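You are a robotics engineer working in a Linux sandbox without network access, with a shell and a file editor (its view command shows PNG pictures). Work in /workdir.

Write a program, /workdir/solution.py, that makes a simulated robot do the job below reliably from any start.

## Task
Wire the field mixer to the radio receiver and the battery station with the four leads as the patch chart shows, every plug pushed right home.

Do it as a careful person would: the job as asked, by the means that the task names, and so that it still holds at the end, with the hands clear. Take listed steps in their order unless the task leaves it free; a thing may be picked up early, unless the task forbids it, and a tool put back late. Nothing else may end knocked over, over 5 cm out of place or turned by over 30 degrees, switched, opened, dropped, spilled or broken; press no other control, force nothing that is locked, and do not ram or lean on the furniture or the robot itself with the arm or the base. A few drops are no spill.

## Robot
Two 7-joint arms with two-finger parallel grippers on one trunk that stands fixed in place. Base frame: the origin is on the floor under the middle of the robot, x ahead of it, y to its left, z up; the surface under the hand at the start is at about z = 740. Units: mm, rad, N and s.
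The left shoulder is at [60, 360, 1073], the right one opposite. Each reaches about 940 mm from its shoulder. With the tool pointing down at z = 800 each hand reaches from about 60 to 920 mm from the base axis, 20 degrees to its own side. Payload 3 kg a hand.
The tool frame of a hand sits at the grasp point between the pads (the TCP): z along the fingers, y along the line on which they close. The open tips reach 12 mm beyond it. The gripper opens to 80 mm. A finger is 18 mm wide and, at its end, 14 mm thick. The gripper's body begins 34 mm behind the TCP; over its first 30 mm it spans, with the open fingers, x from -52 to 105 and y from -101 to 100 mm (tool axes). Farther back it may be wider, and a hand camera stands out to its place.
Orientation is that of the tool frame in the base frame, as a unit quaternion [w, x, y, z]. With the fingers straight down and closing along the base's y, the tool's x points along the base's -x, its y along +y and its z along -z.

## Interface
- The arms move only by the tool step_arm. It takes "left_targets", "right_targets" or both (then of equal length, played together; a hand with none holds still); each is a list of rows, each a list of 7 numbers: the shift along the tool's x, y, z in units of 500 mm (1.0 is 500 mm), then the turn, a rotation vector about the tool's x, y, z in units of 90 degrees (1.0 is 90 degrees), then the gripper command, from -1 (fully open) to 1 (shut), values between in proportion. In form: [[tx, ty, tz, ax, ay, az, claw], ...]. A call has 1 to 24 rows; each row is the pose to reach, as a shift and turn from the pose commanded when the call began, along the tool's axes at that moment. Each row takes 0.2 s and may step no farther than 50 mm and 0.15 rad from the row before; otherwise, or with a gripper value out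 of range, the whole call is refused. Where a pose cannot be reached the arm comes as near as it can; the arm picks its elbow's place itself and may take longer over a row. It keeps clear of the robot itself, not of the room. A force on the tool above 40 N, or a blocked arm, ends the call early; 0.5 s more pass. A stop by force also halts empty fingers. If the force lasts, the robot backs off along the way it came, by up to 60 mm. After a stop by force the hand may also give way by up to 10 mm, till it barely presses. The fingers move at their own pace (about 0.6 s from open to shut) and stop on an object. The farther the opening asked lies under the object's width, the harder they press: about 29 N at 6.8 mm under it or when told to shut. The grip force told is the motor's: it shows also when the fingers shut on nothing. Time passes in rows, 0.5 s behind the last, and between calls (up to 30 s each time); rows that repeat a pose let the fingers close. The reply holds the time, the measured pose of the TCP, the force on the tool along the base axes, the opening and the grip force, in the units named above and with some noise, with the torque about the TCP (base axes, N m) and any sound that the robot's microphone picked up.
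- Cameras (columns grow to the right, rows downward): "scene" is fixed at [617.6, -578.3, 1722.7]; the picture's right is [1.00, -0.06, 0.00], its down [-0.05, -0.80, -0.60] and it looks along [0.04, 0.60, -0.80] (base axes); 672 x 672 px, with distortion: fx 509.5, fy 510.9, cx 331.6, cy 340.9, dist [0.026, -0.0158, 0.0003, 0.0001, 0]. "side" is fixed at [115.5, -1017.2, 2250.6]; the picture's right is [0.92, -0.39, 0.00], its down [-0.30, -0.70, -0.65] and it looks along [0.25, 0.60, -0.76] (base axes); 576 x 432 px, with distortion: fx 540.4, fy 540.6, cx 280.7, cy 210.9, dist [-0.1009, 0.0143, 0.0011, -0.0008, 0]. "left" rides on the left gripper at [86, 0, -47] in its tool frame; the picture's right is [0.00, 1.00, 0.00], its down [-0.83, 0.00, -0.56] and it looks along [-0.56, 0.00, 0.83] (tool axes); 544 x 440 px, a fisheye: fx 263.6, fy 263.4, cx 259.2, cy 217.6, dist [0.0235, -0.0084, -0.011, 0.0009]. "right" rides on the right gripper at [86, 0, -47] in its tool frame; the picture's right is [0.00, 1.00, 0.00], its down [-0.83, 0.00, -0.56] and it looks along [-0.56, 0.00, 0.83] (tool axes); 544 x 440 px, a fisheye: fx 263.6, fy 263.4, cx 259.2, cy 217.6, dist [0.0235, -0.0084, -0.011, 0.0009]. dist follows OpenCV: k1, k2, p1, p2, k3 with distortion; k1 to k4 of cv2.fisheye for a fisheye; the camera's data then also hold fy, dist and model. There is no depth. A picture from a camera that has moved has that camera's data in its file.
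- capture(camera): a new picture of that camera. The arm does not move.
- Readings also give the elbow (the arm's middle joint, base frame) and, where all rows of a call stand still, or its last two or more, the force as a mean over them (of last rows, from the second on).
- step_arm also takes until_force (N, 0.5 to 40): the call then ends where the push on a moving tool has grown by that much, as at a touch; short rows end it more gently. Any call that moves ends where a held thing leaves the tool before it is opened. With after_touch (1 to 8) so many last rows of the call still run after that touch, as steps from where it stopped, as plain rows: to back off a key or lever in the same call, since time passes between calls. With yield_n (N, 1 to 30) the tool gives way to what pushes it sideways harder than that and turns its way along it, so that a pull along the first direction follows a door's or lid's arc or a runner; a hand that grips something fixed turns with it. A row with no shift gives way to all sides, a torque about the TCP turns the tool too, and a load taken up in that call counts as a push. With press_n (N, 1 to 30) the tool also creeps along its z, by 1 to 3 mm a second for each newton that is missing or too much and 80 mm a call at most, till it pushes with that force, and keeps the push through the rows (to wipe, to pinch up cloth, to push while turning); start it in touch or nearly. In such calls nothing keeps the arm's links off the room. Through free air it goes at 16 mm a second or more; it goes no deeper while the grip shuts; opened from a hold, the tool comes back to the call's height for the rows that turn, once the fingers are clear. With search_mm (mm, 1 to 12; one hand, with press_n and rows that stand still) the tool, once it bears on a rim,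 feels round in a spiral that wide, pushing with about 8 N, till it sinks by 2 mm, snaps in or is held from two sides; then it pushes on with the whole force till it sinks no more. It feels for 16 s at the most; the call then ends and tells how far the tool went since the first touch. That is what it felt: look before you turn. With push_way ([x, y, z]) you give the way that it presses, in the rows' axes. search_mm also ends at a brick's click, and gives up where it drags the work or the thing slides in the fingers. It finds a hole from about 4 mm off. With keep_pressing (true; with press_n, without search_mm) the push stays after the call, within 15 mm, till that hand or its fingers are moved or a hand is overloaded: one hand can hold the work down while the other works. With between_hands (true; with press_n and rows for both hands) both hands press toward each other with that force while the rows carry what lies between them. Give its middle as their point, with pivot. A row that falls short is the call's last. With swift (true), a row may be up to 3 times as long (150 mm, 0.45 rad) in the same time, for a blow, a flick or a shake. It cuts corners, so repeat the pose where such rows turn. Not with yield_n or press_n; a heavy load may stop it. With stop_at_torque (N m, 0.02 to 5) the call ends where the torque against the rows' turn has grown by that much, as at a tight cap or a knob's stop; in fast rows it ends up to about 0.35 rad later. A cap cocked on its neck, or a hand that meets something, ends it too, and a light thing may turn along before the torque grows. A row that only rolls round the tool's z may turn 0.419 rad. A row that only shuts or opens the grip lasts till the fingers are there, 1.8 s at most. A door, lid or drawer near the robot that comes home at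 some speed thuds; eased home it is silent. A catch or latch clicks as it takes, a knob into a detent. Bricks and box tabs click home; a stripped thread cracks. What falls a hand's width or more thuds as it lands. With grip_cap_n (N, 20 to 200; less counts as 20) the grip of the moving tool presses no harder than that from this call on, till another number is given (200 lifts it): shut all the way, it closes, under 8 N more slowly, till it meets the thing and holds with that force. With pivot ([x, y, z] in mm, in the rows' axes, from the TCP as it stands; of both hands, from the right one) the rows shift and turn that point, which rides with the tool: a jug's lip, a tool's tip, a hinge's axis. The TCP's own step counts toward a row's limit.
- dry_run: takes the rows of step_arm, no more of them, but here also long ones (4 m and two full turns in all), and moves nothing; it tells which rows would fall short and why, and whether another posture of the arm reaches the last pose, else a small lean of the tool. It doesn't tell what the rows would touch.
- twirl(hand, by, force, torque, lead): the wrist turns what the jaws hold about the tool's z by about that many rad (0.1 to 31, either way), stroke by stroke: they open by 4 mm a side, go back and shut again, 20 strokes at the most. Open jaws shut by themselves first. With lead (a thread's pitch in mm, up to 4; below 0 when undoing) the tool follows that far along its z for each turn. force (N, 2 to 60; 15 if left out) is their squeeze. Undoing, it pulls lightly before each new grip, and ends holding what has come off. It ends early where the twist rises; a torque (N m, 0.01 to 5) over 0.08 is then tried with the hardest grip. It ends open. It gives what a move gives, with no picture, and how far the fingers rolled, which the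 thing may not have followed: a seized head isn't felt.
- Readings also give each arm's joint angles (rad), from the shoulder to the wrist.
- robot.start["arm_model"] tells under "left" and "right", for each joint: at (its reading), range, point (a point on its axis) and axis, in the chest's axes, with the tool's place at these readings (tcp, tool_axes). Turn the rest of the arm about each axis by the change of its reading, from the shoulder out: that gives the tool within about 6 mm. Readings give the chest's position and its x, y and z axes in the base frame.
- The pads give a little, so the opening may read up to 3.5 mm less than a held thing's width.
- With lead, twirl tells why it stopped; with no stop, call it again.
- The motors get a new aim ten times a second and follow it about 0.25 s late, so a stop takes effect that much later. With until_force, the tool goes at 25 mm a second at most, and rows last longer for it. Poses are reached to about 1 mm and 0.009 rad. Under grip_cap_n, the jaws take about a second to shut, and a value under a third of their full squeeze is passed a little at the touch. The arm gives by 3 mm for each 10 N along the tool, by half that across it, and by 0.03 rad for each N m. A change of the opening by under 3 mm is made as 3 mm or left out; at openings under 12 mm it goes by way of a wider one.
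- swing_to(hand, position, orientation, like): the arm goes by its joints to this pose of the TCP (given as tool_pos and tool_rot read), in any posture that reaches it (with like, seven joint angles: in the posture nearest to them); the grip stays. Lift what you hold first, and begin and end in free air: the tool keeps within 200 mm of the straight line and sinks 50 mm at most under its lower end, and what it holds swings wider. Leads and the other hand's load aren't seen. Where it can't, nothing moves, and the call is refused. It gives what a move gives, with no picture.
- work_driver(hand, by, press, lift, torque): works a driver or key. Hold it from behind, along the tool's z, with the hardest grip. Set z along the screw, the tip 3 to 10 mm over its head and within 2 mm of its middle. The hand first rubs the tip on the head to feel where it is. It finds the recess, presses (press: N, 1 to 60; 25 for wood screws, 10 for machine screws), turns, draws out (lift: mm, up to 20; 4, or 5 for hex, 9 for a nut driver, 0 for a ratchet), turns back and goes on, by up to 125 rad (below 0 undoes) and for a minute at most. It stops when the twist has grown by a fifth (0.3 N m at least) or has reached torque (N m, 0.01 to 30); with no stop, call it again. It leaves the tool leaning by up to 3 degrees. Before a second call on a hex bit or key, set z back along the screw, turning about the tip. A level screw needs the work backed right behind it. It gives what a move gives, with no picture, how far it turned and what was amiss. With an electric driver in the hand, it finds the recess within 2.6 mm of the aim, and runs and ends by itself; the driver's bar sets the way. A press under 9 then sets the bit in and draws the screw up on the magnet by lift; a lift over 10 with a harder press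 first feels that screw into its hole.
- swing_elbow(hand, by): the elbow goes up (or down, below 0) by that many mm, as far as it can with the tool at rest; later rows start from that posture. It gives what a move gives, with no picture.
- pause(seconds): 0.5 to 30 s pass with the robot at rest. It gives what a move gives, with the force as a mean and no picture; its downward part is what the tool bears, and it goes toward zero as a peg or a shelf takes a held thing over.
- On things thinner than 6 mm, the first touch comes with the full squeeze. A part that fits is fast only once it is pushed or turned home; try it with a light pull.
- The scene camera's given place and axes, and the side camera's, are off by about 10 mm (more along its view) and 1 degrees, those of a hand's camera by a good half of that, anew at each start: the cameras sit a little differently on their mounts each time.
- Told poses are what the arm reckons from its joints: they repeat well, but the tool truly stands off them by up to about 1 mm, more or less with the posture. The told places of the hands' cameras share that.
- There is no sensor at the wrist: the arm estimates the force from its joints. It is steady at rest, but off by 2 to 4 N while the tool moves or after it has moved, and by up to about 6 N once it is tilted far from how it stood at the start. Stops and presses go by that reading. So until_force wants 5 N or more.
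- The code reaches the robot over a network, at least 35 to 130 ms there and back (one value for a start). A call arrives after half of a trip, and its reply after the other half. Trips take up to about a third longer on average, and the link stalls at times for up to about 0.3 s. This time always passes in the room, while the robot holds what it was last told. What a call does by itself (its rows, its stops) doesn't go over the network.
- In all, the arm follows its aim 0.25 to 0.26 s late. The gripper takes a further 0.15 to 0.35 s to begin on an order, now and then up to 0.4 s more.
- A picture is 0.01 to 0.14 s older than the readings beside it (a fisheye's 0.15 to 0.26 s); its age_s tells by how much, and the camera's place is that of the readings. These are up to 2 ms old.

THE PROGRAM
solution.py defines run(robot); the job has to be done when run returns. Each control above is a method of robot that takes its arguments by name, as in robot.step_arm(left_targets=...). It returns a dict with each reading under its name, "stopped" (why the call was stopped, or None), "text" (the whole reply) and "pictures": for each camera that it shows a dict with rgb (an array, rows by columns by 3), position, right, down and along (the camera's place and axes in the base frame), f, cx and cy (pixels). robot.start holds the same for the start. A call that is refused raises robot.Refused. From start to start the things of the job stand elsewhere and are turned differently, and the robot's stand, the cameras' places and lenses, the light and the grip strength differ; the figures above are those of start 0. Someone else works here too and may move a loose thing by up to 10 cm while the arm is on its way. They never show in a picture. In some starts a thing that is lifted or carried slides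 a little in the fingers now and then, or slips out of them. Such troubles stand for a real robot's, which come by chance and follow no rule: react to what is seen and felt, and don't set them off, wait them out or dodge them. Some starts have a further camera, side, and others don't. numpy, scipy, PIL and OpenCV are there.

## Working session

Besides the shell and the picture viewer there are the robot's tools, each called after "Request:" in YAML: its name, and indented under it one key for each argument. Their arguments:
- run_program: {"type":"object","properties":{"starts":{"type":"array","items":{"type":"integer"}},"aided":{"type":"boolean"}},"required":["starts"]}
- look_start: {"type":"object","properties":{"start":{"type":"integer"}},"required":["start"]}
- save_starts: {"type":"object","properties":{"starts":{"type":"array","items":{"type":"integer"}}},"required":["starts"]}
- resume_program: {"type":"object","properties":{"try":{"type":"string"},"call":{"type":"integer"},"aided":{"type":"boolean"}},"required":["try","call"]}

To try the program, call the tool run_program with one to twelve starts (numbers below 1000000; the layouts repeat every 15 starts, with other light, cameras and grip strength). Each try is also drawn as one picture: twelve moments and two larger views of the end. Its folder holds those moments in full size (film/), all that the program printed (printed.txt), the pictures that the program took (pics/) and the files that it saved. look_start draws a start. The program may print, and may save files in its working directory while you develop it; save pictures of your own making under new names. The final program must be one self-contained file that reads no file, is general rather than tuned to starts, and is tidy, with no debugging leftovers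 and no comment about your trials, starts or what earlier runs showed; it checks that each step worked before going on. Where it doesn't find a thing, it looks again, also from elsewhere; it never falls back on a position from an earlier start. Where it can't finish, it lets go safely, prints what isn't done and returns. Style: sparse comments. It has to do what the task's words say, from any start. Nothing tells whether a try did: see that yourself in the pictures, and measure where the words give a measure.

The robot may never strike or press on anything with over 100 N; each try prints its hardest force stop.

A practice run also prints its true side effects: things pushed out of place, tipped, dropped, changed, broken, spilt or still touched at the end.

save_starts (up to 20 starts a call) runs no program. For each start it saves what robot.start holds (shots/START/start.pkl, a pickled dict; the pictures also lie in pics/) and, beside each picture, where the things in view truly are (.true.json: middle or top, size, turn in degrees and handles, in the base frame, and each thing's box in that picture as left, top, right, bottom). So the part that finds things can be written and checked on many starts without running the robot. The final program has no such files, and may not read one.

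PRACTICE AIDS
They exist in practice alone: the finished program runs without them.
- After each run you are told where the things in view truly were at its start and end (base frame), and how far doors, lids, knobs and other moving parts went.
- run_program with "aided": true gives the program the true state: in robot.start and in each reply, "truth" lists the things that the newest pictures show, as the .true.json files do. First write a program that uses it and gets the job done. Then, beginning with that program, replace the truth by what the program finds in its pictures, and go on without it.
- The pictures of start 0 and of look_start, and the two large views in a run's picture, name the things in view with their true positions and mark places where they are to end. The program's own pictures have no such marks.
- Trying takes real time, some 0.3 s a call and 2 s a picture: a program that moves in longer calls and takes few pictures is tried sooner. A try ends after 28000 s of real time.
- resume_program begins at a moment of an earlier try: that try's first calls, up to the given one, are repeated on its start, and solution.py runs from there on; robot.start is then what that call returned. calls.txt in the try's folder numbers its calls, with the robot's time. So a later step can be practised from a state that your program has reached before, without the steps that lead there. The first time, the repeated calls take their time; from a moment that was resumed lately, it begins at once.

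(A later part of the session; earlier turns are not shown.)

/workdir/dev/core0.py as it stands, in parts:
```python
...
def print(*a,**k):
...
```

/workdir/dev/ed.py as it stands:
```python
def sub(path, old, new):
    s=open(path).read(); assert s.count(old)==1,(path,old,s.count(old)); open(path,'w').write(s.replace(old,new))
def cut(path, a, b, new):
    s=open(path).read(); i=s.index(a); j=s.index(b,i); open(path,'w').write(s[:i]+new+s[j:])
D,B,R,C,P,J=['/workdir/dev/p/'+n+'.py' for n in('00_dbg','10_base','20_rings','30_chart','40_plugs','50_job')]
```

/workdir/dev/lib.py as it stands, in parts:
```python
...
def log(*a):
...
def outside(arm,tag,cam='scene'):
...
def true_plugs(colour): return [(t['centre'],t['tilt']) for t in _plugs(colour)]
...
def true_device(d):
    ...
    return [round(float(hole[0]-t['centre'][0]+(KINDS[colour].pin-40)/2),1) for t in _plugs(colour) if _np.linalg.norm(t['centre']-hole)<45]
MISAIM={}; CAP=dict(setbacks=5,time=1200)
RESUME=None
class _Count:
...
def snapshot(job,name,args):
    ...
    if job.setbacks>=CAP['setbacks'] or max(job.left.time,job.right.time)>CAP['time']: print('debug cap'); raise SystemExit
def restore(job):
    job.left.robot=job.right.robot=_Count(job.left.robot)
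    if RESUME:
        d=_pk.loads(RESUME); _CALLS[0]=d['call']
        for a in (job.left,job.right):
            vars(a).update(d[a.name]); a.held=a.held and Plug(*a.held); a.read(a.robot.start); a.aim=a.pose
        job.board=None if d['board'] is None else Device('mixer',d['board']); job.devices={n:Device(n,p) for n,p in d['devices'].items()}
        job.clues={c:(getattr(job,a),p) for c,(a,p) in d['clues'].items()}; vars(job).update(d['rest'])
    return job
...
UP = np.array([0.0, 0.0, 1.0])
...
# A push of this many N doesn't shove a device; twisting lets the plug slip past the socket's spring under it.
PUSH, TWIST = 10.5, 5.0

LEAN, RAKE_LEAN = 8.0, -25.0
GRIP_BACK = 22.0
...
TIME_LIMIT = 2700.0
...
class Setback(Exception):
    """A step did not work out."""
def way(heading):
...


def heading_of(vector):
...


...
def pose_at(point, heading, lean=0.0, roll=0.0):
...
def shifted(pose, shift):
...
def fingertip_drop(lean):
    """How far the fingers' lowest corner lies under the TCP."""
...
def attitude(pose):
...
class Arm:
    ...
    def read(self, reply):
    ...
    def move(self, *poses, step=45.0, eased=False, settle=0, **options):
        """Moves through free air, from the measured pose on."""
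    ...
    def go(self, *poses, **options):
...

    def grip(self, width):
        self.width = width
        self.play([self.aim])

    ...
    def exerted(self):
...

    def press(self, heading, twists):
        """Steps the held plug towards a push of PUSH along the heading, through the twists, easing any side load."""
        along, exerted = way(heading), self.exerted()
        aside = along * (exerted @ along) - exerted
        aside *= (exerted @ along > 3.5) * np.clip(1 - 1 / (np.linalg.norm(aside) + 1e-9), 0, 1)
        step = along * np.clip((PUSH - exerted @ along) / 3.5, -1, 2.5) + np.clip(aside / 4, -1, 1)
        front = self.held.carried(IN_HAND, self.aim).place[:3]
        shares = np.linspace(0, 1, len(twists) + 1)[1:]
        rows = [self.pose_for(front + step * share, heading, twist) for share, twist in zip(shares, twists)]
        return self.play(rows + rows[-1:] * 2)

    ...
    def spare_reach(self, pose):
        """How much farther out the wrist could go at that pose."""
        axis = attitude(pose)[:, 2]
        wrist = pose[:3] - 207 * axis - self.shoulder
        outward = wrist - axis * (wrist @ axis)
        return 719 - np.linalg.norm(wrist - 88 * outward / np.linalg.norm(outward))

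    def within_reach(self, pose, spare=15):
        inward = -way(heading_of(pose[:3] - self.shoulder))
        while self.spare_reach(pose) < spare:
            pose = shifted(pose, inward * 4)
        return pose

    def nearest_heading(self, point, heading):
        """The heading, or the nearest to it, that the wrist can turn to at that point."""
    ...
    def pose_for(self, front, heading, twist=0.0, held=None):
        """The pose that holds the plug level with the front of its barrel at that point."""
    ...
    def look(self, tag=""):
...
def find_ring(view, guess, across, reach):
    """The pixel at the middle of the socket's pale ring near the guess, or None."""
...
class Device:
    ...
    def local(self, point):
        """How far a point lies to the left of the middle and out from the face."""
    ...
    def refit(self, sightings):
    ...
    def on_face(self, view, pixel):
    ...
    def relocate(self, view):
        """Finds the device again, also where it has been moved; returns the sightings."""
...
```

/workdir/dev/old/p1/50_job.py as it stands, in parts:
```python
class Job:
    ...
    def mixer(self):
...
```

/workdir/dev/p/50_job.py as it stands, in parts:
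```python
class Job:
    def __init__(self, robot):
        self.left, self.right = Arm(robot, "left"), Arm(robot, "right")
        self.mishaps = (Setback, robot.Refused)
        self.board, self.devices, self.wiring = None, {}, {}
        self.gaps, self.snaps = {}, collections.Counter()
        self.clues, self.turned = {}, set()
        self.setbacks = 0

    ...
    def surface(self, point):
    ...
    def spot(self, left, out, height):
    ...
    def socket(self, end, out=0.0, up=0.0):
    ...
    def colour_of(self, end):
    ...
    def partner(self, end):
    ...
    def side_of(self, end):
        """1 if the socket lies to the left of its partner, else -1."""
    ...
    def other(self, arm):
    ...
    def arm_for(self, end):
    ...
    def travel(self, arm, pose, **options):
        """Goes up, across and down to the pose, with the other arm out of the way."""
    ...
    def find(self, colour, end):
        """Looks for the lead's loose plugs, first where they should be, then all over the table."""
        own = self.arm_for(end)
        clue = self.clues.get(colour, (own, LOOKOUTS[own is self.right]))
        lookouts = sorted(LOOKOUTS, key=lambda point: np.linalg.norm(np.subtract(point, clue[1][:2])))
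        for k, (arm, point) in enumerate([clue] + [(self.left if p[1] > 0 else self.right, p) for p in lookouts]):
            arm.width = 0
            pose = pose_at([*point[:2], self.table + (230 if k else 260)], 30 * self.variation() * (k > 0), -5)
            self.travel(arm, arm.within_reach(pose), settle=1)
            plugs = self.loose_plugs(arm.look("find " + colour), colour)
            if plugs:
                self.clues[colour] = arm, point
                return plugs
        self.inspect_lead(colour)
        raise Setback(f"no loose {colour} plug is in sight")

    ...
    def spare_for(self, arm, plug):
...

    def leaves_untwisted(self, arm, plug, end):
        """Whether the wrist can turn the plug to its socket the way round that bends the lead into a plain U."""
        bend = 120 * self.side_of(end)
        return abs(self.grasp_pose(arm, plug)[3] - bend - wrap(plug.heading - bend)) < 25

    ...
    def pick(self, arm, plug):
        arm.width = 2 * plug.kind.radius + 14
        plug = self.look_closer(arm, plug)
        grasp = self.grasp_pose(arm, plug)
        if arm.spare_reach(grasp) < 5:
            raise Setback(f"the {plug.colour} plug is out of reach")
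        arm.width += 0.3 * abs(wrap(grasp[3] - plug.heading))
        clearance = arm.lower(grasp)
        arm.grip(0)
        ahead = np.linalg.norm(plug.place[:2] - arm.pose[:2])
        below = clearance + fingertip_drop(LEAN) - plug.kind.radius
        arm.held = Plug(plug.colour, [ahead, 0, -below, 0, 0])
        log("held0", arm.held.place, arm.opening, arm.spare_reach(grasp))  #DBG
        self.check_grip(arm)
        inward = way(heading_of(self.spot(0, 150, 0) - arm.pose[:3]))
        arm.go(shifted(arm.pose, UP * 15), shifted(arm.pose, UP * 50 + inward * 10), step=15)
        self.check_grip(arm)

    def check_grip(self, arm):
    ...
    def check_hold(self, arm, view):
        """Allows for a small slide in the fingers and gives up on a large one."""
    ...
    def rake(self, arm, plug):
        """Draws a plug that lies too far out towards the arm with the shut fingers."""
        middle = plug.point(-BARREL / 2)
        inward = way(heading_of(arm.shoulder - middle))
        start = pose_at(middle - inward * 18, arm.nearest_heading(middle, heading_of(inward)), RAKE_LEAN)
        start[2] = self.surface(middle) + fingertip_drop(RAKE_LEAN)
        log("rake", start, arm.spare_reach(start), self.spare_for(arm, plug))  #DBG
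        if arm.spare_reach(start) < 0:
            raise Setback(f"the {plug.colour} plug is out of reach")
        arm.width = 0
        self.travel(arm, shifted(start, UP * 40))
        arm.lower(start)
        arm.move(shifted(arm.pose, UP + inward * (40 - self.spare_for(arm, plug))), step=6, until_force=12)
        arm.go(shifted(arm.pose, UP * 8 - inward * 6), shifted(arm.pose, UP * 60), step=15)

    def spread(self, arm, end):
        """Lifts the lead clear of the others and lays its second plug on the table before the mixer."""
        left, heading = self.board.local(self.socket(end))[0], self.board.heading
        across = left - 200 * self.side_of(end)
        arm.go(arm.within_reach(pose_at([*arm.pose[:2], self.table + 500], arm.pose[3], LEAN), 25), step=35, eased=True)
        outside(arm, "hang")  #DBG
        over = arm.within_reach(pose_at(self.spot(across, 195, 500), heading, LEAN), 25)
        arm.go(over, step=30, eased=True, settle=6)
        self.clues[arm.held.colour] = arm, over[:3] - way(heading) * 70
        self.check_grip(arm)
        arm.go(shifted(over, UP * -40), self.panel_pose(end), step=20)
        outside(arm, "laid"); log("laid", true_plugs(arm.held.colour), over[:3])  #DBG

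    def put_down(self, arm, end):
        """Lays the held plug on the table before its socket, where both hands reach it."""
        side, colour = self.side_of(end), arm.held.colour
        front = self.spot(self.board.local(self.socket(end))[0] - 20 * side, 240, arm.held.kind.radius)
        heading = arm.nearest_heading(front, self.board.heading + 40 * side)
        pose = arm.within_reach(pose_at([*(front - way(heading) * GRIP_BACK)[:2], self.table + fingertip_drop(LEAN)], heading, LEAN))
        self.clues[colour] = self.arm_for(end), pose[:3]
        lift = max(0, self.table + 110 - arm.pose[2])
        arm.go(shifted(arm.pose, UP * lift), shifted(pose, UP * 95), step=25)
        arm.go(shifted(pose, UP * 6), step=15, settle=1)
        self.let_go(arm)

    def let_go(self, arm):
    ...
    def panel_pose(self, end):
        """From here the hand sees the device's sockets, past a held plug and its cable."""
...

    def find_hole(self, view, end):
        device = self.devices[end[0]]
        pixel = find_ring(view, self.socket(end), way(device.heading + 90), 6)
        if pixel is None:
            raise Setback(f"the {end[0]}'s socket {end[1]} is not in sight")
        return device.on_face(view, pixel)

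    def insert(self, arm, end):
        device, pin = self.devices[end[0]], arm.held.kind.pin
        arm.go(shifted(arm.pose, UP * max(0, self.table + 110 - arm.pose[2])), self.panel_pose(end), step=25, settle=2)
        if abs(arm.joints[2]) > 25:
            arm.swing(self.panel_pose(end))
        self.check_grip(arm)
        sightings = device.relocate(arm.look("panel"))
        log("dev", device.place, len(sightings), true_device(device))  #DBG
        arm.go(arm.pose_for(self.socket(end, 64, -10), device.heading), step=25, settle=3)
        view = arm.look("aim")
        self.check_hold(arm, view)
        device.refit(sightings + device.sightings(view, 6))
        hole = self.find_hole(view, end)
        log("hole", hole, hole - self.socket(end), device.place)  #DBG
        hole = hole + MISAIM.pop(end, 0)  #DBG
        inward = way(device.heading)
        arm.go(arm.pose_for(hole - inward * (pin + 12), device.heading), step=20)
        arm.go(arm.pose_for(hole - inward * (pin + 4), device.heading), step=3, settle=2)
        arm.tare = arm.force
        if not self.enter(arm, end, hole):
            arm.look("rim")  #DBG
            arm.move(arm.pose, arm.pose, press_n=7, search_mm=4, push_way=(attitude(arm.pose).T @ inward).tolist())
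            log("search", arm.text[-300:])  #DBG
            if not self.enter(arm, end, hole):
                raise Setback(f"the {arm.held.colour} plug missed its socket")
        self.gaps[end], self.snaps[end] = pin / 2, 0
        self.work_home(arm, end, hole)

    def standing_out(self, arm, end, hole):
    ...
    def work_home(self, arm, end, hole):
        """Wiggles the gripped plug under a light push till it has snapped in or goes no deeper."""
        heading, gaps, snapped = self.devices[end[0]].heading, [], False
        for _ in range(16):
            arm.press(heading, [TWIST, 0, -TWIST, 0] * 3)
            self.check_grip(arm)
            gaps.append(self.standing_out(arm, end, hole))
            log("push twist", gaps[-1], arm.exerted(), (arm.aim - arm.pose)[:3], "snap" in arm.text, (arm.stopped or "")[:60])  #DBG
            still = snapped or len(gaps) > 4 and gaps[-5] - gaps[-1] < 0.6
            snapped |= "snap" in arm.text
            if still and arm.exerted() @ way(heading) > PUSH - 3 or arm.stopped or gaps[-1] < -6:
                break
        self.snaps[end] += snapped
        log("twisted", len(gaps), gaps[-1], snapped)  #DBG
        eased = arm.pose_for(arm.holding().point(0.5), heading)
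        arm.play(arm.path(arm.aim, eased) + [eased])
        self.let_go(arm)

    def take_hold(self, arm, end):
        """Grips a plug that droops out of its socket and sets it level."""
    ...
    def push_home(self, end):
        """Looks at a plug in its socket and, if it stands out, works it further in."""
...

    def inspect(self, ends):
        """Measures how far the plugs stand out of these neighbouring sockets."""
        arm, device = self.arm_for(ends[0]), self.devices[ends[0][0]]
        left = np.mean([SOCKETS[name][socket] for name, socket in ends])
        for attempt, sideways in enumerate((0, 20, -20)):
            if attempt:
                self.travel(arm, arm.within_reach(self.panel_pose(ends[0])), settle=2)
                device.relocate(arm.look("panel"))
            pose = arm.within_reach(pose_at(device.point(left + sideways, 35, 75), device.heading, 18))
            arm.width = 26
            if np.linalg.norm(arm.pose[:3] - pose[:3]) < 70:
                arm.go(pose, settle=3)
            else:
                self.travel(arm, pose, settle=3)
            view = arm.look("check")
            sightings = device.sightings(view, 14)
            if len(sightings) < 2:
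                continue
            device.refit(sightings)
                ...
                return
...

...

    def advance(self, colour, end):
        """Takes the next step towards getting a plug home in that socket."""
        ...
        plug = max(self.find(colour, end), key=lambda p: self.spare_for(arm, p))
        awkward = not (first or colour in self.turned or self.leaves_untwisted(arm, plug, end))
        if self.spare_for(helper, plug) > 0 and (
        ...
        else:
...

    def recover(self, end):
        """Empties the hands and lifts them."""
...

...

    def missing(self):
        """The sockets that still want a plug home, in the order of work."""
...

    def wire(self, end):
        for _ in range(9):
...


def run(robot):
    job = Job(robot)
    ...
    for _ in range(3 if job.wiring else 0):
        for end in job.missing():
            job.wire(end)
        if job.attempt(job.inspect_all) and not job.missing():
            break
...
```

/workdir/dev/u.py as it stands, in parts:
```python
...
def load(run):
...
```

```bash
cd /workdir/dev; cat > e.py <<'EOF'
from ed import *
# reach, inner limit too
sub(B,'"""How much farther out the wrist could go at that pose."""','"""How much farther from or nearer to the shoulder the wrist could go at that pose."""')
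sub(B,'''        return 719 - np.linalg.norm(wrist - 88 * outward / np.linalg.norm(outward))
''','''        distance = np.linalg.norm(wrist - 88 * outward / np.linalg.norm(outward))
        return min(719 - distance, distance - 218)
''')
sub(B,'''        inward = -way(heading_of(pose[:3] - self.shoulder))
        while self.spare_reach(pose) < spare:
            pose = shifted(pose, inward * 4)
        return pose
''','''        offset = pose[:3] - self.shoulder
        step = way(heading_of(offset)) * (4 if np.linalg.norm(offset[:2]) < 450 else -4)
        for _ in range(100):
            if self.spare_reach(pose) < spare:
                pose = shifted(pose, step)
        return pose
''')
sub(B,'''    def press(self, heading, twists):
        """Steps the held plug towards a push of PUSH along the heading, through the twists, easing any side load."""''','''    def press(self, heading, twists, push=PUSH):
        """Steps the held plug towards that push along the heading, through the twists, easing any side load."""''')
sub(B,"step = along * np.clip((PUSH - exerted @ along) / 3.5, -1, 2.5) + np.clip(aside / 4, -1, 1)","step = along * np.clip((push - exerted @ along) / 3.5, -3, 2.5) + np.clip(aside / 4, -1, 1)")
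sub(B,"aside *= (exerted @ along > 3.5) *","aside *= (abs(exerted @ along) > 3.5) *")
sub(B,'PUSH, TWIST = 10.5, 5.0','PUSH, WIGGLE = 10.5, (5, 0, -5, 0) * 3')
sub(B,'''    def grip(self, width):''','''    def raise_elbow(self):
        self.read(self.robot.swing_elbow(hand=self.name, by=300))

    def grip(self, width):''')
sub(B,'LEAN, RAKE_LEAN = 8.0, -25.0','LEAN = 8.0')
sub(J,'''        self.gaps, self.snaps = {}, collections.Counter()''','''        self.gaps, self.snaps, self.misses = {}, collections.Counter(), collections.Counter()''')
sub(J,'''        arm.width += 0.3 * abs''','''        if self.cramped(grasp):
            raise Setback(f"the {plug.colour} plug lies too close to a device")
        arm.width += 0.3 * abs''')
sub(J,'''    def leaves_untwisted(''','''    def cramped(self, grasp):
        """Whether the gripper's body would come down on a device."""
        body = np.array(list(itertools.product(np.linspace(-52, 105, 5), np.linspace(-101, 101, 5), [-34])))
        places = [self.board.local(point) for point in grasp[:3] + body @ attitude(grasp).T]
        return any(-340 < left < 355 and -105 < out < 5 for left, out in places)

    def leaves_untwisted(''')
sub(J,'''        arm.go(shifted(arm.pose, UP * 15), shifted(arm.pose, UP * 50 + inward * 10), step=15)
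        self.check_grip(arm)
''','''        arm.go(shifted(arm.pose, UP * 15), arm.within_reach(shifted(arm.pose, UP * 50 + inward * 10), 5), step=15)
        self.check_grip(arm)
        self.misses[plug.colour] = 0
''')
cut(J,'''        start = pose_at(middle - inward * 18''','''        arm.width = 0
        self.travel(arm, shifted(start''','''        for lean, behind in ((-25, 18), (-35, 22)):
            start = pose_at(middle - inward * behind, arm.nearest_heading(middle, heading_of(inward)), lean)
            start[2] = self.surface(middle) + fingertip_drop(lean)
            log("rake", start, arm.spare_reach(start), self.spare_for(arm, plug))  #DBG
            if arm.spare_reach(start) > 0:
                break
        else:
            raise Setback(f"the {plug.colour} plug is out of reach")
''')
sub(J,'''        arm.go(shifted(arm.pose, UP * 8 - inward * 6), shifted(arm.pose, UP * 60), step=15)
''','''        arm.go(shifted(arm.pose, UP * 8 - inward * 6), shifted(arm.pose, UP * 60), step=15)
        self.misses[plug.colour] = 0
''')
cut(J,'    def spread(self','    def put_down(','''    def spread(self, arm, end):
        """Lifts the lead clear of the others and trails its second plug onto the table before the mixer."""
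        heading, side = self.board.heading, self.side_of(end)
        arm.go(arm.within_reach(pose_at([*arm.pose[:2], self.table + 500], arm.pose[3], LEAN), 25), step=35, eased=True)
        outside(arm, "hang")  #DBG
        over = self.spot(self.board.local(self.socket(end))[0] - 215 * side, 190, 500)
        over = arm.within_reach(pose_at(over, heading, LEAN), 25)
        arm.go(over, step=30, eased=True, settle=3)
        self.check_grip(arm)
        self.clues[arm.held.colour] = arm, over[:3] - way(heading) * 70
        # Touching down slowly stills the swinging plug; the arc then tips it over along the table's edge.
        touch, across = shifted(over, UP * (1.7 * arm.held.kind.pin - 110)), way(heading + 90) * side
        arm.go(shifted(touch, UP * 32), step=20)
        arm.go(touch, step=2)
        arm.go(shifted(touch, across * 130 - UP * 30), shifted(touch, across * 250 - UP * 110), self.panel_pose(end), step=20)
        outside(arm, "laid"); log("laid", true_plugs(arm.held.colour), over[:3])  #DBG

''')
cut(J,'    def find_hole(','''        log("hole"''','''    def find_hole(self, arm, end):
        """Brings the held plug before its socket and measures where the socket's hole is."""
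        device = self.devices[end[0]]
        arm.go(arm.within_reach(shifted(arm.pose, UP * max(0, self.table + 110 - arm.pose[2])), 5),
               self.panel_pose(end), step=25, settle=2)
        if abs(arm.joints[2]) > 25:
            arm.raise_elbow()
        self.check_grip(arm)
        sightings = device.relocate(arm.look("panel"))
        log("dev", device.place, len(sightings), true_device(device))  #DBG
        for up in (-8, 0, -14):
            arm.go(arm.pose_for(self.socket(end, 64, up), device.heading), step=25, settle=3)
            view = arm.look("aim")
            self.check_hold(arm, view)
            pixel = find_ring(view, self.socket(end), way(device.heading + 90), 6)
            if pixel is not None:
                device.refit(sightings + device.sightings(view, 6))
                return device.on_face(view, pixel)
        raise Setback(f"the {end[0]}'s socket {end[1]} is not in sight")

    def insert(self, arm, end):
        device, pin = self.devices[end[0]], arm.held.kind.pin
        hole = self.find_hole(arm, end)
''')
sub(J,'''        for _ in range(16):
            arm.press(heading, [TWIST, 0, -TWIST, 0] * 3)''','''        for _ in range(16):
            arm.press(heading, WIGGLE)''')
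sub(J,"still = snapped or len(gaps) > 4 and gaps[-5] - gaps[-1] < 0.6","still = snapped or len(gaps) > 6 and gaps[-7] - gaps[-1] < 3.5 and gaps[-2] - gaps[-1] < 0.8")
sub(J,'''    def inspect(self, ends):''','''    def lay_afresh(self, end):
        """Draws a plug out of its socket again, to lift the lead's other plug out of an awkward place."""
        arm, heading = self.arm_for(end), self.devices[end[0]].heading
        self.inspect([end])
        if end not in self.gaps:
            return
        self.take_hold(arm, end)
        for _ in range(22):
            if self.standing_out(arm, end, self.socket(end)) < arm.held.kind.pin + 4:
                arm.press(heading, WIGGLE, -PUSH)
                self.check_grip(arm)
                log("push pull", self.standing_out(arm, end, self.socket(end)), arm.exerted(), (arm.aim - arm.pose)[:3])  #DBG
        if not arm.move(shifted(arm.pose, way(heading) * -40), step=4, until_force=8):
            raise Setback(f"the {arm.held.colour} plug would not come out of its socket")
        del self.gaps[end]
        arm.go(self.panel_pose(end), step=20)
        self.spread(arm, end)
        self.insert(arm, end)

    def inspect(self, ends):''')
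cut(J,'    def advance(self','''        awkward = ''','''    def advance(self, end):
        """Takes the next step towards getting a plug home in that socket."""
        if end in self.gaps:
            return self.push_home(end)
        arm, colour = self.arm_for(end), self.colour_of(end)
        helper, first = self.other(arm), self.partner(end) not in self.gaps
        if self.misses[colour] >= 2 and not first:
            self.misses[colour] = 0
            return self.lay_afresh(self.partner(end))
        self.misses[colour] += 1
        plugs = sorted(self.find(colour, end), key=lambda p: -self.spare_for(arm, p))
        plug = plugs[(self.misses[colour] - 1) % len(plugs)]
''')
cut(J,'    def wire(self, end)','def run(','''    def wire(self):
        tries = collections.Counter()
        while max(self.left.time, self.right.time) < TIME_LIMIT:
            ends = [end for end in self.missing() if tries[end] < 10]
            if not ends:
                break
            tries[ends[0]] += 1
            self.attempt(self.advance, ends[0])


''')
sub(J,'''        for end in job.missing():
            job.wire(end)
''','''        job.wire()
''')
cut(J,'    def recover(self','    def missing(','''    def recover(self):
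        """Empties the hands and lifts them."""
        for arm in (self.left, self.right):
            try:
                if arm.held and arm.opening <= 1.5:
                    self.clues[arm.held.colour] = arm, arm.pose[:3] - way(arm.pose[3]) * 40
                elif arm.held:
                    self.set_aside(arm)
            except self.mishaps as mishap:
                print(f"Setback: {mishap}.")
            if arm.held or arm.pose[2] < self.table + 110:
                arm.held = None
                arm.grip(24)
                arm.move(arm.within_reach(shifted(arm.pose, UP * 70), 0), step=15)

    def set_aside(self, arm):
        """Lays the held plug down, unless it sits in a socket."""
        ends = self.wiring[arm.held.colour]
        end = min(ends, key=lambda end: np.linalg.norm(self.socket(end) - arm.pose[:3]))
        near = np.linalg.norm(self.socket(end) - arm.pose[:3]) < 100
        if near and end in self.gaps:
            return self.let_go(arm)
        if near and arm.pose[2] > self.table + 35:
            arm.move(shifted(arm.pose, way(arm.pose[3]) * -50), step=10)
        self.put_down(arm, next(end for end in self.missing() if end in ends and end not in self.gaps))

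    def attempt(self, step, *arguments):
        snapshot(self, step.__name__, arguments)  #DBG
        try:
            step(*arguments)
            return True
        except self.mishaps as mishap:
            print(f"Setback: {mishap}.")
            log("SETBACK", mishap); outside(self.left, "setback")  #DBG
            self.setbacks += 1
            self.recover()
            return False

''')
EOF
python e.py && python build.py && grep -n "RAKE_LEAN\|TWIST" p/*.py; sed -n '/def insert/,/def standing_out/p' p/50_job.py
```

```text
    def insert(self, arm, end):
        device, pin = self.devices[end[0]], arm.held.kind.pin
        hole = self.find_hole(arm, end)
        log("hole", hole, hole - self.socket(end), device.place)  #DBG
        hole = hole + MISAIM.pop(end, 0)  #DBG
        inward = way(device.heading)
        arm.go(arm.pose_for(hole - inward * (pin + 12), device.heading), step=20)
        arm.go(arm.pose_for(hole - inward * (pin + 4), device.heading), step=3, settle=2)
        arm.tare = arm.force
        if not self.enter(arm, end, hole):
            arm.look("rim")  #DBG
            arm.move(arm.pose, arm.pose, press_n=7, search_mm=4, push_way=(attitude(arm.pose).T @ inward).tolist())
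            log("search", arm.text[-300:])  #DBG
            if not self.enter(arm, end, hole):
                raise Setback(f"the {arm.held.colour} plug missed its socket")
        self.gaps[end], self.snaps[end] = pin / 2, 0
        self.work_home(arm, end, hole)

    def standing_out(self, arm, end, hole):
```

```bash
cd /workdir/dev; for s in 35 46 47 49 58; do head -1 ../runs/034_start$s/dbg.txt | cut -c1-60; done; cat > e.py <<'EOF'
from ed import *
sub(J,'''next(end for end in self.missing() if end in ends and end not in self.gaps))''','''next((e for e in self.missing() if e in ends and e not in self.gaps), end))''')
sub(J,'''        self.take_hold(arm, end)
        for _ in range(22):''','''        self.take_hold(arm, end)
        self.gaps[end] = arm.held.kind.pin / 2
        for _ in range(22):''')
sub(J,'''        arm.go(over, step=30, eased=True, settle=3)
''','''        arm.go(over, step=30, eased=True, settle=3)
        fault(arm, "over")  #DBG
''')
sub(J,'''        if abs(arm.joints[2]) > 25:''','''        fault(arm, "panel")  #DBG
        if abs(arm.joints[2]) > 25:''')
sub(J,'''            view = arm.look("aim")
''','''            fault(arm, "aim")  #DBG
            view = arm.look("aim")
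''')
sub(J,'''        arm.tare = arm.force
        if not self.enter''','''        arm.tare = arm.force
        fault(arm, "rim")  #DBG
        if not self.enter''')
sub(J,'''        if self.misses[colour] >= 2 and''','''        if not first and fault(None, "afresh"): self.misses[colour] = 2  #DBG
        if self.misses[colour] >= 2 and''')
sub(D,'''RESUME=None''','''FAULTS={}; FAULT_LEFT=[0]; _RNG=[None]; CLEAN=[]
def fault(arm,site):
    if FAULT_LEFT[0]>0 and _RNG[0].random()<FAULTS.get(site,0):
        FAULT_LEFT[0]-=1; log('FAULT',site,arm and arm.held.colour); print('FAULT',site,arm and arm.held.colour)
        if arm: arm.grip(30); arm.grip(0)
        return True
RESUME=None''')
sub(D,'''def restore(job):
''','''def restore(job):
    _RNG[0]=_np.random.default_rng(int(abs(job.left.pose[:3]).sum()*10)+SEED)
    if any(abs(job.left.pose[0]-x)+abs(job.left.pose[1]-y)<0.7 for x,y in CLEAN): FAULT_LEFT[0]=0
''')
sub(D,"MISAIM={}; CAP=dict(setbacks=5,time=1200)","MISAIM={}; CAP=dict(setbacks=5,time=1200); SEED=0")
EOF
python e.py
```

```text
t 0.0 l [ 388.4  450.6 1057.5    0.    -0.     0. ] e[ 388.4
t 0.0 l [ 397.2   347.   1061.8     0.11   -0.      0.  ] e[
t 0.0 l [ 419.1   342.9  1098.4     0.     -0.11    0.  ] e[
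t 0.0 l [ 417.2  317.8 1068.9    0.    -0.     0. ] e[ 417.2
t 0.0 l [ 238.1  739.9 1049.6    0.    -0.     0. ] e[ 238.1
```

```bash
cd /workdir/dev; cat > t_f.py <<'EOF'
CLEAN=[(388.4,450.6),(397.2,347.0),(419.1,342.9),(417.2,317.8),(238.1,739.9)]
FAULTS=dict(over=0.12,panel=0.06,aim=0.08,rim=0.1,afresh=0.15); FAULT_LEFT=[2]
CAP=dict(setbacks=9,time=1400)
EOF
python build.py debug t_f.py
```

```text
(no output)
```

Request:
run_program:
  starts: [35,46,47,49,58,45,54,59,63,66,67,71]
  aided: true

```text
start 35: the program ran to its end; ended at 918 s after 519 calls; force stops 0; side effects: none; picture: runs/036_start35/film.png
truly, at the start (base frame, mm): red lead middle [628.0, 865.0, 743.0]; red plug middle [624.0, 732.0, 747.0], turned 6.0 degrees; red plug middle [665.0, 738.0, 747.0], turned 6.0 degrees; blue lead middle [360.0, 817.0, 743.0]; blue plug middle [412.0, 694.0, 747.0], turned 31.0 degrees; blue plug middle [447.0, 717.0, 747.0], turned 31.0 degrees; yellow lead middle [804.0, -308.0, 744.0]; yellow plug middle [820.0, -188.0, 746.0], turned 163.0 degrees; yellow plug middle [862.0, -193.0, 746.0], turned 162.0 degrees; white lead middle [748.0, -323.0, 743.0]; white plug middle [730.0, -197.0, 746.0], turned 2.0 degrees; white plug middle [772.0, -206.0, 746.0], turned -1.0 degrees; battery station middle [726.0, 13.0, 797.0], turned -93.0 degrees; field mixer middle [741.0, 262.0, 793.0], turned -93.0 degrees; work board middle [656.0, 267.0, 745.0], turned -93.0 degrees
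truly, at the end (base frame, mm): red lead middle [587.0, 464.0, 777.0]; red plug middle [709.0, 561.0, 791.0], turned 94.0 degrees; red plug middle [696.0, 365.0, 791.0], turned 86.0 degrees; blue lead middle [581.0, 398.0, 768.0]; blue plug middle [692.0, 285.0, 791.0], turned -109.0 degrees; blue plug middle [704.0, 491.0, 791.0], turned 92.0 degrees; yellow lead middle [570.0, 134.0, 776.0]; yellow plug middle [671.0, 51.0, 791.0], turned 83.0 degrees; yellow plug middle [679.0, 206.0, 791.0], turned 87.0 degrees; white lead middle [570.0, 82.0, 777.0]; white plug middle [664.0, -18.0, 791.0], turned 80.0 degrees; white plug middle [675.0, 166.0, 791.0], turned 87.0 degrees; radio receiver middle [760.0, 517.0, 826.0], turned -94.0 degrees

start 46: the program ran to its end; ended at 876 s after 508 calls; force stops 0; side effects: none; picture: runs/036_start46/film.png
truly, at the start (base frame, mm): red lead middle [669.0, 849.0, 743.0]; red plug middle [667.0, 717.0, 747.0], turned 4.0 degrees; red plug middle [708.0, 722.0, 747.0], turned 8.0 degrees; blue lead middle [572.0, 807.0, 743.0]; blue plug middle [581.0, 667.0, 747.0], turned 4.0 degrees; blue plug middle [628.0, 695.0, 747.0], turned 7.0 degrees; yellow lead middle [882.0, -381.0, 743.0]; yellow plug middle [896.0, -257.0, 746.0], turned 165.0 degrees; yellow plug middle [936.0, -268.0, 746.0], turned 165.0 degrees; white lead middle [790.0, -412.0, 743.0]; white plug middle [724.0, -308.0, 746.0], turned -157.0 degrees; white plug middle [763.0, -292.0, 746.0], turned -157.0 degrees; battery station middle [776.0, -46.0, 797.0], turned -93.0 degrees; work board middle [703.0, 208.0, 745.0], turned -93.0 degrees
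truly, at the end (base frame, mm): red lead middle [631.0, 406.0, 780.0]; red plug middle [753.0, 501.0, 791.0], turned 90.0 degrees; red plug middle [742.0, 306.0, 791.0], turned 87.0 degrees; blue lead middle [631.0, 330.0, 770.0]; blue plug middle [749.0, 431.0, 791.0], turned 90.0 degrees; blue plug middle [738.0, 226.0, 791.0], turned 87.0 degrees; yellow lead middle [617.0, 75.0, 776.0]; yellow plug middle [719.0, -7.0, 791.0], turned 82.0 degrees; yellow plug middle [726.0, 147.0, 791.0], turned 87.0 degrees; white lead middle [618.0, 23.0, 777.0]; white plug middle [713.0, -77.0, 791.0], turned 63.0 degrees; white plug middle [722.0, 107.0, 791.0], turned 88.0 degrees

start 47: the program ran to its end; ended at 871 s after 502 calls; force stops 3, the hardest at 40 N; side effects: none; picture: runs/036_start47/film.png
truly, at the start (base frame, mm): red lead middle [636.0, 837.0, 743.0]; red plug middle [700.0, 721.0, 747.0], turned 37.0 degrees; red plug middle [733.0, 747.0, 747.0], turned 37.0 degrees; blue lead middle [530.0, 876.0, 743.0]; blue plug middle [524.0, 743.0, 747.0], turned 5.0 degrees; blue plug middle [566.0, 748.0, 747.0], turned 5.0 degrees; yellow lead middle [859.0, -322.0, 743.0]; yellow plug middle [851.0, -197.0, 746.0], turned 175.0 degrees; yellow plug middle [893.0, -201.0, 746.0], turned 175.0 degrees; white lead middle [722.0, -329.0, 743.0]; white plug middle [689.0, -211.0, 746.0], turned -173.0 degrees; white plug middle [731.0, -207.0, 746.0], turned -173.0 degrees; battery station middle [745.0, 12.0, 797.0], turned -90.0 degrees; work board middle [660.0, 262.0, 745.0], turned -90.0 degrees; field mixer middle [745.0, 262.0, 793.0], turned -90.0 degrees
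truly, at the end (base frame, mm): red lead middle [578.0, 456.0, 781.0]; red plug middle [694.0, 557.0, 791.0], turned 94.0 degrees; red plug middle [694.0, 361.0, 791.0], turned 89.0 degrees; blue lead middle [582.0, 380.0, 771.0]; blue plug middle [694.0, 487.0, 791.0], turned 98.0 degrees; blue plug middle [694.0, 282.0, 791.0], turned 90.0 degrees; yellow lead middle [581.0, 124.0, 776.0]; yellow plug middle [686.0, 46.0, 791.0], turned 87.0 degrees; yellow plug middle [686.0, 201.0, 791.0], turned 90.0 degrees; white lead middle [577.0, 73.0, 777.0]; white plug middle [684.0, -24.0, 791.0], turned 80.0 degrees; white plug middle [683.0, 161.0, 791.0], turned 91.0 degrees; radio receiver middle [748.0, 517.0, 826.0], turned -90.0 degrees

start 49: the program ran to its end; ended at 859 s after 491 calls; force stops 0; side effects: none; picture: runs/036_start49/film.png
truly, at the start (base frame, mm): red lead middle [701.0, 829.0, 743.0]; red plug middle [688.0, 697.0, 747.0], turned 2.0 degrees; red plug middle [730.0, 700.0, 747.0], turned 2.0 degrees; blue lead middle [448.0, 704.0, 743.0]; blue plug middle [436.0, 571.0, 747.0], turned 2.0 degrees; blue plug middle [478.0, 574.0, 747.0], turned 2.0 degrees; yellow lead middle [772.0, -414.0, 743.0]; yellow plug middle [751.0, -291.0, 746.0], turned -179.0 degrees; yellow plug middle [793.0, -291.0, 746.0], turned -179.0 degrees; white lead middle [668.0, -407.0, 743.0]; white plug middle [642.0, -287.0, 746.0], turned -177.0 degrees; white plug middle [684.0, -285.0, 746.0], turned -177.0 degrees; battery station middle [771.0, -45.0, 797.0], turned -89.0 degrees; work board middle [682.0, 203.0, 745.0], turned -89.0 degrees; field mixer middle [767.0, 205.0, 793.0], turned -89.0 degrees
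truly, at the end (base frame, mm): red lead middle [597.0, 394.0, 777.0]; red plug middle [712.0, 498.0, 791.0], turned 95.0 degrees; red plug middle [714.0, 304.0, 791.0], turned 91.0 degrees; blue lead middle [596.0, 327.0, 769.0]; blue plug middle [715.0, 224.0, 791.0], turned -90.0 degrees; blue plug middle [713.0, 428.0, 791.0], turned 96.0 degrees; yellow lead middle [610.0, 84.0, 782.0]; yellow plug middle [711.0, -11.0, 791.0], turned -78.0 degrees; yellow plug middle [709.0, 143.0, 791.0], turned 91.0 degrees; white lead middle [610.0, 37.0, 771.0]; white plug middle [710.0, -81.0, 791.0], turned -79.0 degrees; white plug middle [707.0, 104.0, 791.0], turned 90.0 degrees; radio receiver middle [766.0, 459.0, 826.0], turned -89.0 degrees

start 58: the program ran to its end; ended at 832 s after 490 calls; force stops 0; side effects: none; picture: runs/036_start58/film.png
truly, at the start (base frame, mm): red lead middle [697.0, 894.0, 743.0]; red plug middle [705.0, 761.0, 747.0], turned 11.0 degrees; red plug middle [746.0, 770.0, 747.0], turned 11.0 degrees; blue lead middle [505.0, 904.0, 743.0]; blue plug middle [548.0, 778.0, 747.0], turned 26.0 degrees; blue plug middle [585.0, 798.0, 747.0], turned 27.0 degrees; yellow lead middle [798.0, -332.0, 743.0]; yellow plug middle [782.0, -208.0, 746.0], turned 179.0 degrees; yellow plug middle [824.0, -210.0, 746.0], turned 179.0 degrees; white lead middle [702.0, -361.0, 743.0]; white plug middle [686.0, -239.0, 746.0], turned 178.0 degrees; white plug middle [728.0, -241.0, 746.0], turned 178.0 degrees; battery station middle [770.0, 26.0, 797.0], turned -88.0 degrees; camera middle [-30.0, 770.0, 924.0], turned 10.0 degrees; field mixer middle [760.0, 276.0, 793.0], turned -88.0 degrees; work board middle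 [675.0, 273.0, 745.0], turned -88.0 degrees
truly, at the end (base frame, mm): red lead middle [586.0, 463.0, 779.0]; red plug middle [698.0, 568.0, 791.0], turned 95.0 degrees; red plug middle [704.0, 374.0, 791.0], turned 92.0 degrees; blue lead middle [593.0, 387.0, 770.0]; blue plug middle [701.0, 498.0, 791.0], turned 104.0 degrees; blue plug middle [708.0, 294.0, 791.0], turned 92.0 degrees; yellow lead middle [601.0, 132.0, 776.0]; yellow plug middle [710.0, 60.0, 791.0], turned 89.0 degrees; yellow plug middle [703.0, 214.0, 791.0], turned 93.0 degrees; white lead middle [606.0, 80.0, 777.0]; white plug middle [710.0, -10.0, 791.0], turned 76.0 degrees; white plug middle [702.0, 173.0, 791.0], turned 93.0 degrees; radio receiver middle [754.0, 531.0, 826.0], turned -87.0 degrees

start 45: the program ran to its end; ended at 1234 s after 704 calls; force stops 0; side effects: none; picture: runs/036_start45/film.png
truly, at the start (base frame, mm): red lead middle [612.0, 847.0, 743.0]; red plug middle [650.0, 720.0, 747.0], turned 24.0 degrees; red plug middle [688.0, 738.0, 747.0], turned 24.0 degrees; blue lead middle [483.0, 786.0, 743.0]; blue plug middle [537.0, 665.0, 747.0], turned 32.0 degrees; blue plug middle [572.0, 688.0, 747.0], turned 32.0 degrees; yellow lead middle [851.0, -386.0, 743.0]; yellow plug middle [849.0, -261.0, 746.0], turned 173.0 degrees; yellow plug middle [891.0, -267.0, 746.0], turned 173.0 degrees; white lead middle [644.0, -414.0, 743.0]; white plug middle [671.0, -294.0, 746.0], turned 158.0 degrees; white plug middle [709.0, -310.0, 746.0], turned 158.0 degrees; radio receiver middle [722.0, 466.0, 826.0], turned -88.0 degrees; battery station middle [741.0, -38.0, 797.0], turned -88.0 degrees
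truly, at the end (base frame, mm): red lead middle [564.0, 400.0, 778.0]; red plug middle [672.0, 503.0, 791.0], turned 108.0 degrees; red plug middle [678.0, 309.0, 791.0], turned 92.0 degrees; blue lead middle [566.0, 324.0, 770.0]; blue plug middle [675.0, 433.0, 791.0], turned 98.0 degrees; blue plug middle [680.0, 229.0, 791.0], turned 92.0 degrees; yellow lead middle [578.0, 86.0, 780.0]; yellow plug middle [681.0, -7.0, 791.0], turned -85.0 degrees; yellow plug middle [675.0, 149.0, 791.0], turned 92.0 degrees; white lead middle [577.0, 35.0, 771.0]; white plug middle [682.0, -76.0, 791.0], turned 69.0 degrees; white plug middle [674.0, 110.0, 791.0], turned 88.0 degrees; radio receiver middle [728.0, 466.0, 826.0], turned -87.0 degrees
FAULT rim white
Setback: the white plug is not in the fingers.
Setback: the white plug lies too close to a device.
Setback: the white plug is no longer there.
FAULT afresh None

start 54: the program ran to its end; ended at 1454 s after 783 calls; force stops 1, the hardest at 40 N; side effects: none; picture: runs/036_start54/film.png
truly, at the start (base frame, mm): red lead middle [663.0, 826.0, 743.0]; red plug middle [705.0, 700.0, 747.0], turned 26.0 degrees; red plug middle [743.0, 720.0, 747.0], turned 26.0 degrees; blue lead middle [525.0, 723.0, 743.0]; blue plug middle [498.0, 593.0, 747.0], turned -4.0 degrees; blue plug middle [540.0, 591.0, 747.0], turned -4.0 degrees; yellow lead middle [829.0, -404.0, 743.0]; yellow plug middle [841.0, -280.0, 746.0], turned 166.0 degrees; yellow plug middle [882.0, -291.0, 746.0], turned 166.0 degrees; white lead middle [759.0, -357.0, 743.0]; white plug middle [759.0, -234.0, 746.0], turned 171.0 degrees; white plug middle [801.0, -241.0, 746.0], turned 171.0 degrees; work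 board middle [733.0, 231.0, 745.0], turned -89.0 degrees
truly, at the end (base frame, mm): red lead middle [655.0, 421.0, 776.0]; red plug middle [773.0, 524.0, 791.0], turned 94.0 degrees; red plug middle [769.0, 331.0, 791.0], turned 91.0 degrees; blue lead middle [656.0, 354.0, 768.0]; blue plug middle [770.0, 251.0, 791.0], turned -93.0 degrees; blue plug middle [777.0, 454.0, 791.0], turned 123.0 degrees; yellow lead middle [659.0, 92.0, 776.0]; yellow plug middle [766.0, 15.0, 791.0], turned 90.0 degrees; yellow plug middle [763.0, 171.0, 791.0], turned 91.0 degrees; white lead middle [665.0, 60.0, 779.0]; white plug middle [765.0, -55.0, 791.0], turned -77.0 degrees; white plug middle [762.0, 131.0, 791.0], turned 90.0 degrees; field mixer middle [825.0, 232.0, 793.0], turned -89.0 degrees; work board middle [739.0, 231.0, 745.0], turned -89.0 degrees; radio receiver middle [829.0, 487.0, 826.0], turned -87.0 degrees; patch chart middle [1021.0, 211.0, 873.0], turned -89.0 degrees
FAULT rim white
Setback: the white plug is not in the fingers.
Setback: the white plug lies too close to a device.
FAULT afresh None
Setback: something is under the left hand's fingers.
Setback: something is under the left hand's fingers.
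debug cap

start 59: the program ran to its end; ended at 1091 s after 628 calls; force stops 0; side effects: none; picture: runs/036_start59/film.png
truly, at the start (base frame, mm): red lead middle [717.0, 829.0, 743.0]; red plug middle [699.0, 697.0, 747.0], turned 0.0 degrees; red plug middle [741.0, 698.0, 747.0], turned 0.0 degrees; blue lead middle [456.0, 865.0, 743.0]; blue plug middle [421.0, 737.0, 747.0], turned -8.0 degrees; blue plug middle [462.0, 733.0, 747.0], turned -8.0 degrees; yellow lead middle [846.0, -331.0, 743.0]; yellow plug middle [813.0, -211.0, 746.0], turned -173.0 degrees; yellow plug middle [855.0, -207.0, 746.0], turned -173.0 degrees; white lead middle [730.0, -357.0, 743.0]; white plug middle [727.0, -234.0, 746.0], turned 172.0 degrees; white plug middle [768.0, -240.0, 746.0], turned 172.0 degrees; work board middle [648.0, 243.0, 745.0], turned -90.0 degrees
truly, at the end (base frame, mm): red lead middle [567.0, 439.0, 780.0]; red plug middle [685.0, 538.0, 791.0], turned 94.0 degrees; red plug middle [683.0, 344.0, 791.0], turned 89.0 degrees; blue lead middle [571.0, 363.0, 770.0]; blue plug middle [684.0, 468.0, 791.0], turned 104.0 degrees; blue plug middle [682.0, 264.0, 791.0], turned 89.0 degrees; yellow lead middle [568.0, 107.0, 776.0]; yellow plug middle [673.0, 28.0, 791.0], turned 87.0 degrees; yellow plug middle [674.0, 184.0, 791.0], turned 90.0 degrees; white lead middle [567.0, 55.0, 776.0]; white plug middle [670.0, -42.0, 791.0], turned -90.0 degrees; white plug middle [671.0, 144.0, 791.0], turned 90.0 degrees; radio receiver middle [739.0, 498.0, 826.0], turned -90.0 degrees
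Setback: the white plug has slid in the fingers.
FAULT rim white
Setback: the white plug is not in the fingers.
FAULT afresh None

start 63: the program ran to its end; ended at 251 s after 175 calls; force stops 0; side effects: none; picture: runs/036_start63/film.png
truly, at the start (base frame, mm): red lead middle [637.0, 915.0, 743.0]; red plug middle [624.0, 783.0, 747.0], turned 2.0 degrees; red plug middle [666.0, 786.0, 747.0], turned 2.0 degrees; blue lead middle [489.0, 828.0, 743.0]; blue plug middle [428.0, 710.0, 747.0], turned -20.0 degrees; blue plug middle [468.0, 697.0, 747.0], turned -20.0 degrees; yellow lead middle [786.0, -275.0, 745.0]; yellow plug middle [836.0, -161.0, 746.0], turned 146.0 degrees; yellow plug middle [870.0, -185.0, 746.0], turned 147.0 degrees; white lead middle [776.0, -301.0, 744.0]; white plug middle [690.0, -211.0, 746.0], turned -147.0 degrees; white plug middle [728.0, -189.0, 746.0], turned -55.0 degrees; radio receiver middle [762.0, 538.0, 826.0], turned -91.0 degrees; work board middle [673.0, 284.0, 745.0], turned -91.0 degrees; field mixer middle [758.0, 283.0, 793.0], turned -91.0 degrees; battery station middle [754.0, 33.0, 797.0], turned -91.0 degrees
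truly, at the end (base frame, mm): red lead middle [637.0, 915.0, 743.0]; red plug middle [624.0, 783.0, 747.0], turned 2.0 degrees; red plug middle [666.0, 786.0, 747.0], turned 2.0 degrees; blue lead middle [489.0, 828.0, 743.0]; blue plug middle [428.0, 710.0, 747.0], turned -20.0 degrees; blue plug middle [468.0, 697.0, 747.0], turned -20.0 degrees; yellow lead middle [786.0, -275.0, 745.0]; yellow plug middle [836.0, -161.0, 746.0], turned 146.0 degrees; yellow plug middle [870.0, -185.0, 746.0], turned 147.0 degrees; white lead middle [776.0, -301.0, 744.0]; white plug middle [690.0, -211.0, 746.0], turned -147.0 degrees; white plug middle [728.0, -189.0, 746.0], turned -55.0 degrees; radio receiver middle [762.0, 538.0, 826.0], turned -91.0 degrees
Setback: the station is not in sight.
Setback: the station is not in sight.
Setback: the station is not in sight.
Setback: the station is not in sight.
Setback: the station is not in sight.
Not done: the devices or the patch chart could not be made out, so no lead is plugged in.

start 66: the program ran to its end; ended at 1189 s after 654 calls; force stops 1, the hardest at 40 N; side effects: none; picture: runs/036_start66/film.png
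truly, at the start (base frame, mm): red lead middle [683.0, 863.0, 743.0]; red plug middle [692.0, 736.0, 747.0], turned 11.0 degrees; red plug middle [733.0, 736.0, 747.0], turned 17.0 degrees; blue lead middle [619.0, 870.0, 743.0]; blue plug middle [602.0, 738.0, 747.0], turned 0.0 degrees; blue plug middle [644.0, 740.0, 747.0], turned 2.0 degrees; yellow lead middle [823.0, -394.0, 743.0]; yellow plug middle [864.0, -276.0, 746.0], turned 153.0 degrees; yellow plug middle [901.0, -297.0, 746.0], turned 153.0 degrees; white lead middle [660.0, -417.0, 743.0]; white plug middle [658.0, -294.0, 746.0], turned 172.0 degrees; white plug middle [699.0, -301.0, 746.0], turned 172.0 degrees; battery station middle [730.0, -24.0, 797.0], turned -89.0 degrees; field mixer middle [727.0, 226.0, 793.0], turned -89.0 degrees; work board middle [642.0, 225.0, 745.0], turned -89.0 degrees; radio receiver middle [725.0, 481.0, 826.0], turned -89.0 degrees
truly, at the end (base frame, mm): red lead middle [560.0, 417.0, 780.0]; red plug middle [676.0, 520.0, 791.0], turned 95.0 degrees; red plug middle [677.0, 324.0, 791.0], turned 91.0 degrees; blue lead middle [566.0, 341.0, 770.0]; blue plug middle [677.0, 450.0, 791.0], turned 101.0 degrees; blue plug middle [679.0, 244.0, 791.0], turned 91.0 degrees; yellow lead middle [575.0, 102.0, 782.0]; yellow plug middle [673.0, 9.0, 791.0], turned -81.0 degrees; yellow plug middle [673.0, 164.0, 791.0], turned 91.0 degrees; white lead middle [574.0, 58.0, 774.0]; white plug middle [673.0, -61.0, 791.0], turned 43.0 degrees; white plug middle [672.0, 124.0, 791.0], turned 90.0 degrees; radio receiver middle [731.0, 481.0, 826.0], turned -89.0 degrees
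FAULT afresh None
FAULT afresh None

start 67: the program ran to its end; ended at 1033 s after 605 calls; force stops 0; side effects: none; picture: runs/036_start67/film.png
truly, at the start (base frame, mm): red lead middle [640.0, 894.0, 743.0]; red plug middle [693.0, 773.0, 747.0], turned 31.0 degrees; red plug middle [729.0, 795.0, 747.0], turned 31.0 degrees; blue lead middle [487.0, 882.0, 743.0]; blue plug middle [488.0, 749.0, 747.0], turned 8.0 degrees; blue plug middle [530.0, 756.0, 747.0], turned 8.0 degrees; yellow lead middle [863.0, -340.0, 743.0]; yellow plug middle [816.0, -225.0, 746.0], turned -166.0 degrees; yellow plug middle [857.0, -216.0, 746.0], turned -166.0 degrees; white lead middle [719.0, -339.0, 743.0]; white plug middle [672.0, -225.0, 746.0], turned -167.0 degrees; white plug middle [713.0, -216.0, 746.0], turned -167.0 degrees; battery station middle [768.0, -5.0, 797.0], turned -89.0 degrees; work board middle [678.0, 243.0, 745.0], turned -89.0 degrees
truly, at the end (base frame, mm): red lead middle [597.0, 436.0, 778.0]; red plug middle [706.0, 539.0, 791.0], turned 96.0 degrees; red plug middle [709.0, 344.0, 791.0], turned 92.0 degrees; blue lead middle [597.0, 360.0, 769.0]; blue plug middle [708.0, 469.0, 791.0], turned 103.0 degrees; blue plug middle [711.0, 264.0, 791.0], turned 91.0 degrees; yellow lead middle [601.0, 105.0, 776.0]; yellow plug middle [708.0, 30.0, 791.0], turned 88.0 degrees; yellow plug middle [705.0, 184.0, 791.0], turned 92.0 degrees; white lead middle [596.0, 44.0, 768.0]; white plug middle [704.0, 143.0, 791.0], turned -87.0 degrees; white plug middle [707.0, -40.0, 791.0], turned -89.0 degrees; radio receiver middle [761.0, 500.0, 826.0], turned -88.0 degrees
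FAULT over white
Setback: the white plug is not in the fingers.
Setback: something is under the right hand's fingers.
Setback: something is under the right hand's fingers.
Setback: something is under the right hand's fingers.
Setback: something is under the right hand's fingers.
Setback: something is under the right hand's fingers.
FAULT aim white
Setback: the white plug is not in the fingers.

start 71: the program ran to its end; ended at 1178 s after 625 calls; force stops 0; side effects: none; picture: runs/036_start71/film.png
truly, at the start (base frame, mm): red lead middle [694.0, 872.0, 743.0]; red plug middle [701.0, 740.0, 747.0], turned 11.0 degrees; red plug middle [742.0, 749.0, 747.0], turned 11.0 degrees; blue lead middle [424.0, 760.0, 743.0]; blue plug middle [416.0, 628.0, 747.0], turned 4.0 degrees; blue plug middle [458.0, 632.0, 747.0], turned 4.0 degrees; yellow lead middle [813.0, -392.0, 743.0]; yellow plug middle [784.0, -270.0, 746.0], turned -175.0 degrees; yellow plug middle [826.0, -268.0, 746.0], turned -175.0 degrees; white lead middle [725.0, -398.0, 743.0]; white plug middle [652.0, -299.0, 746.0], turned -153.0 degrees; white plug middle [690.0, -280.0, 746.0], turned -153.0 degrees; battery station middle [747.0, -24.0, 797.0], turned -90.0 degrees; work board middle [661.0, 226.0, 745.0], turned -90.0 degrees; field mixer middle [746.0, 226.0, 793.0], turned -90.0 degrees
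truly, at the end (base frame, mm): red lead middle [586.0, 419.0, 780.0]; red plug middle [701.0, 518.0, 791.0], turned 94.0 degrees; red plug middle [698.0, 327.0, 791.0], turned 90.0 degrees; blue lead middle [583.0, 350.0, 768.0]; blue plug middle [698.0, 247.0, 791.0], turned -92.0 degrees; blue plug middle [703.0, 448.0, 791.0], turned 104.0 degrees; yellow lead middle [604.0, 120.0, 781.0]; yellow plug middle [690.0, 10.0, 791.0], turned 90.0 degrees; yellow plug middle [689.0, 167.0, 791.0], turned 89.0 degrees; white lead middle [589.0, 58.0, 776.0]; white plug middle [688.0, -59.0, 791.0], turned -83.0 degrees; white plug middle [687.0, 127.0, 791.0], turned 89.0 degrees; radio receiver middle [756.0, 480.0, 826.0], turned -88.0 degrees
truly, parts that move: lens case lid turns from 0 (shut) to 100 (open) degrees: 100 at the start, 100 to 100 on the way, 100 at the end
FAULT afresh None
FAULT afresh None
```

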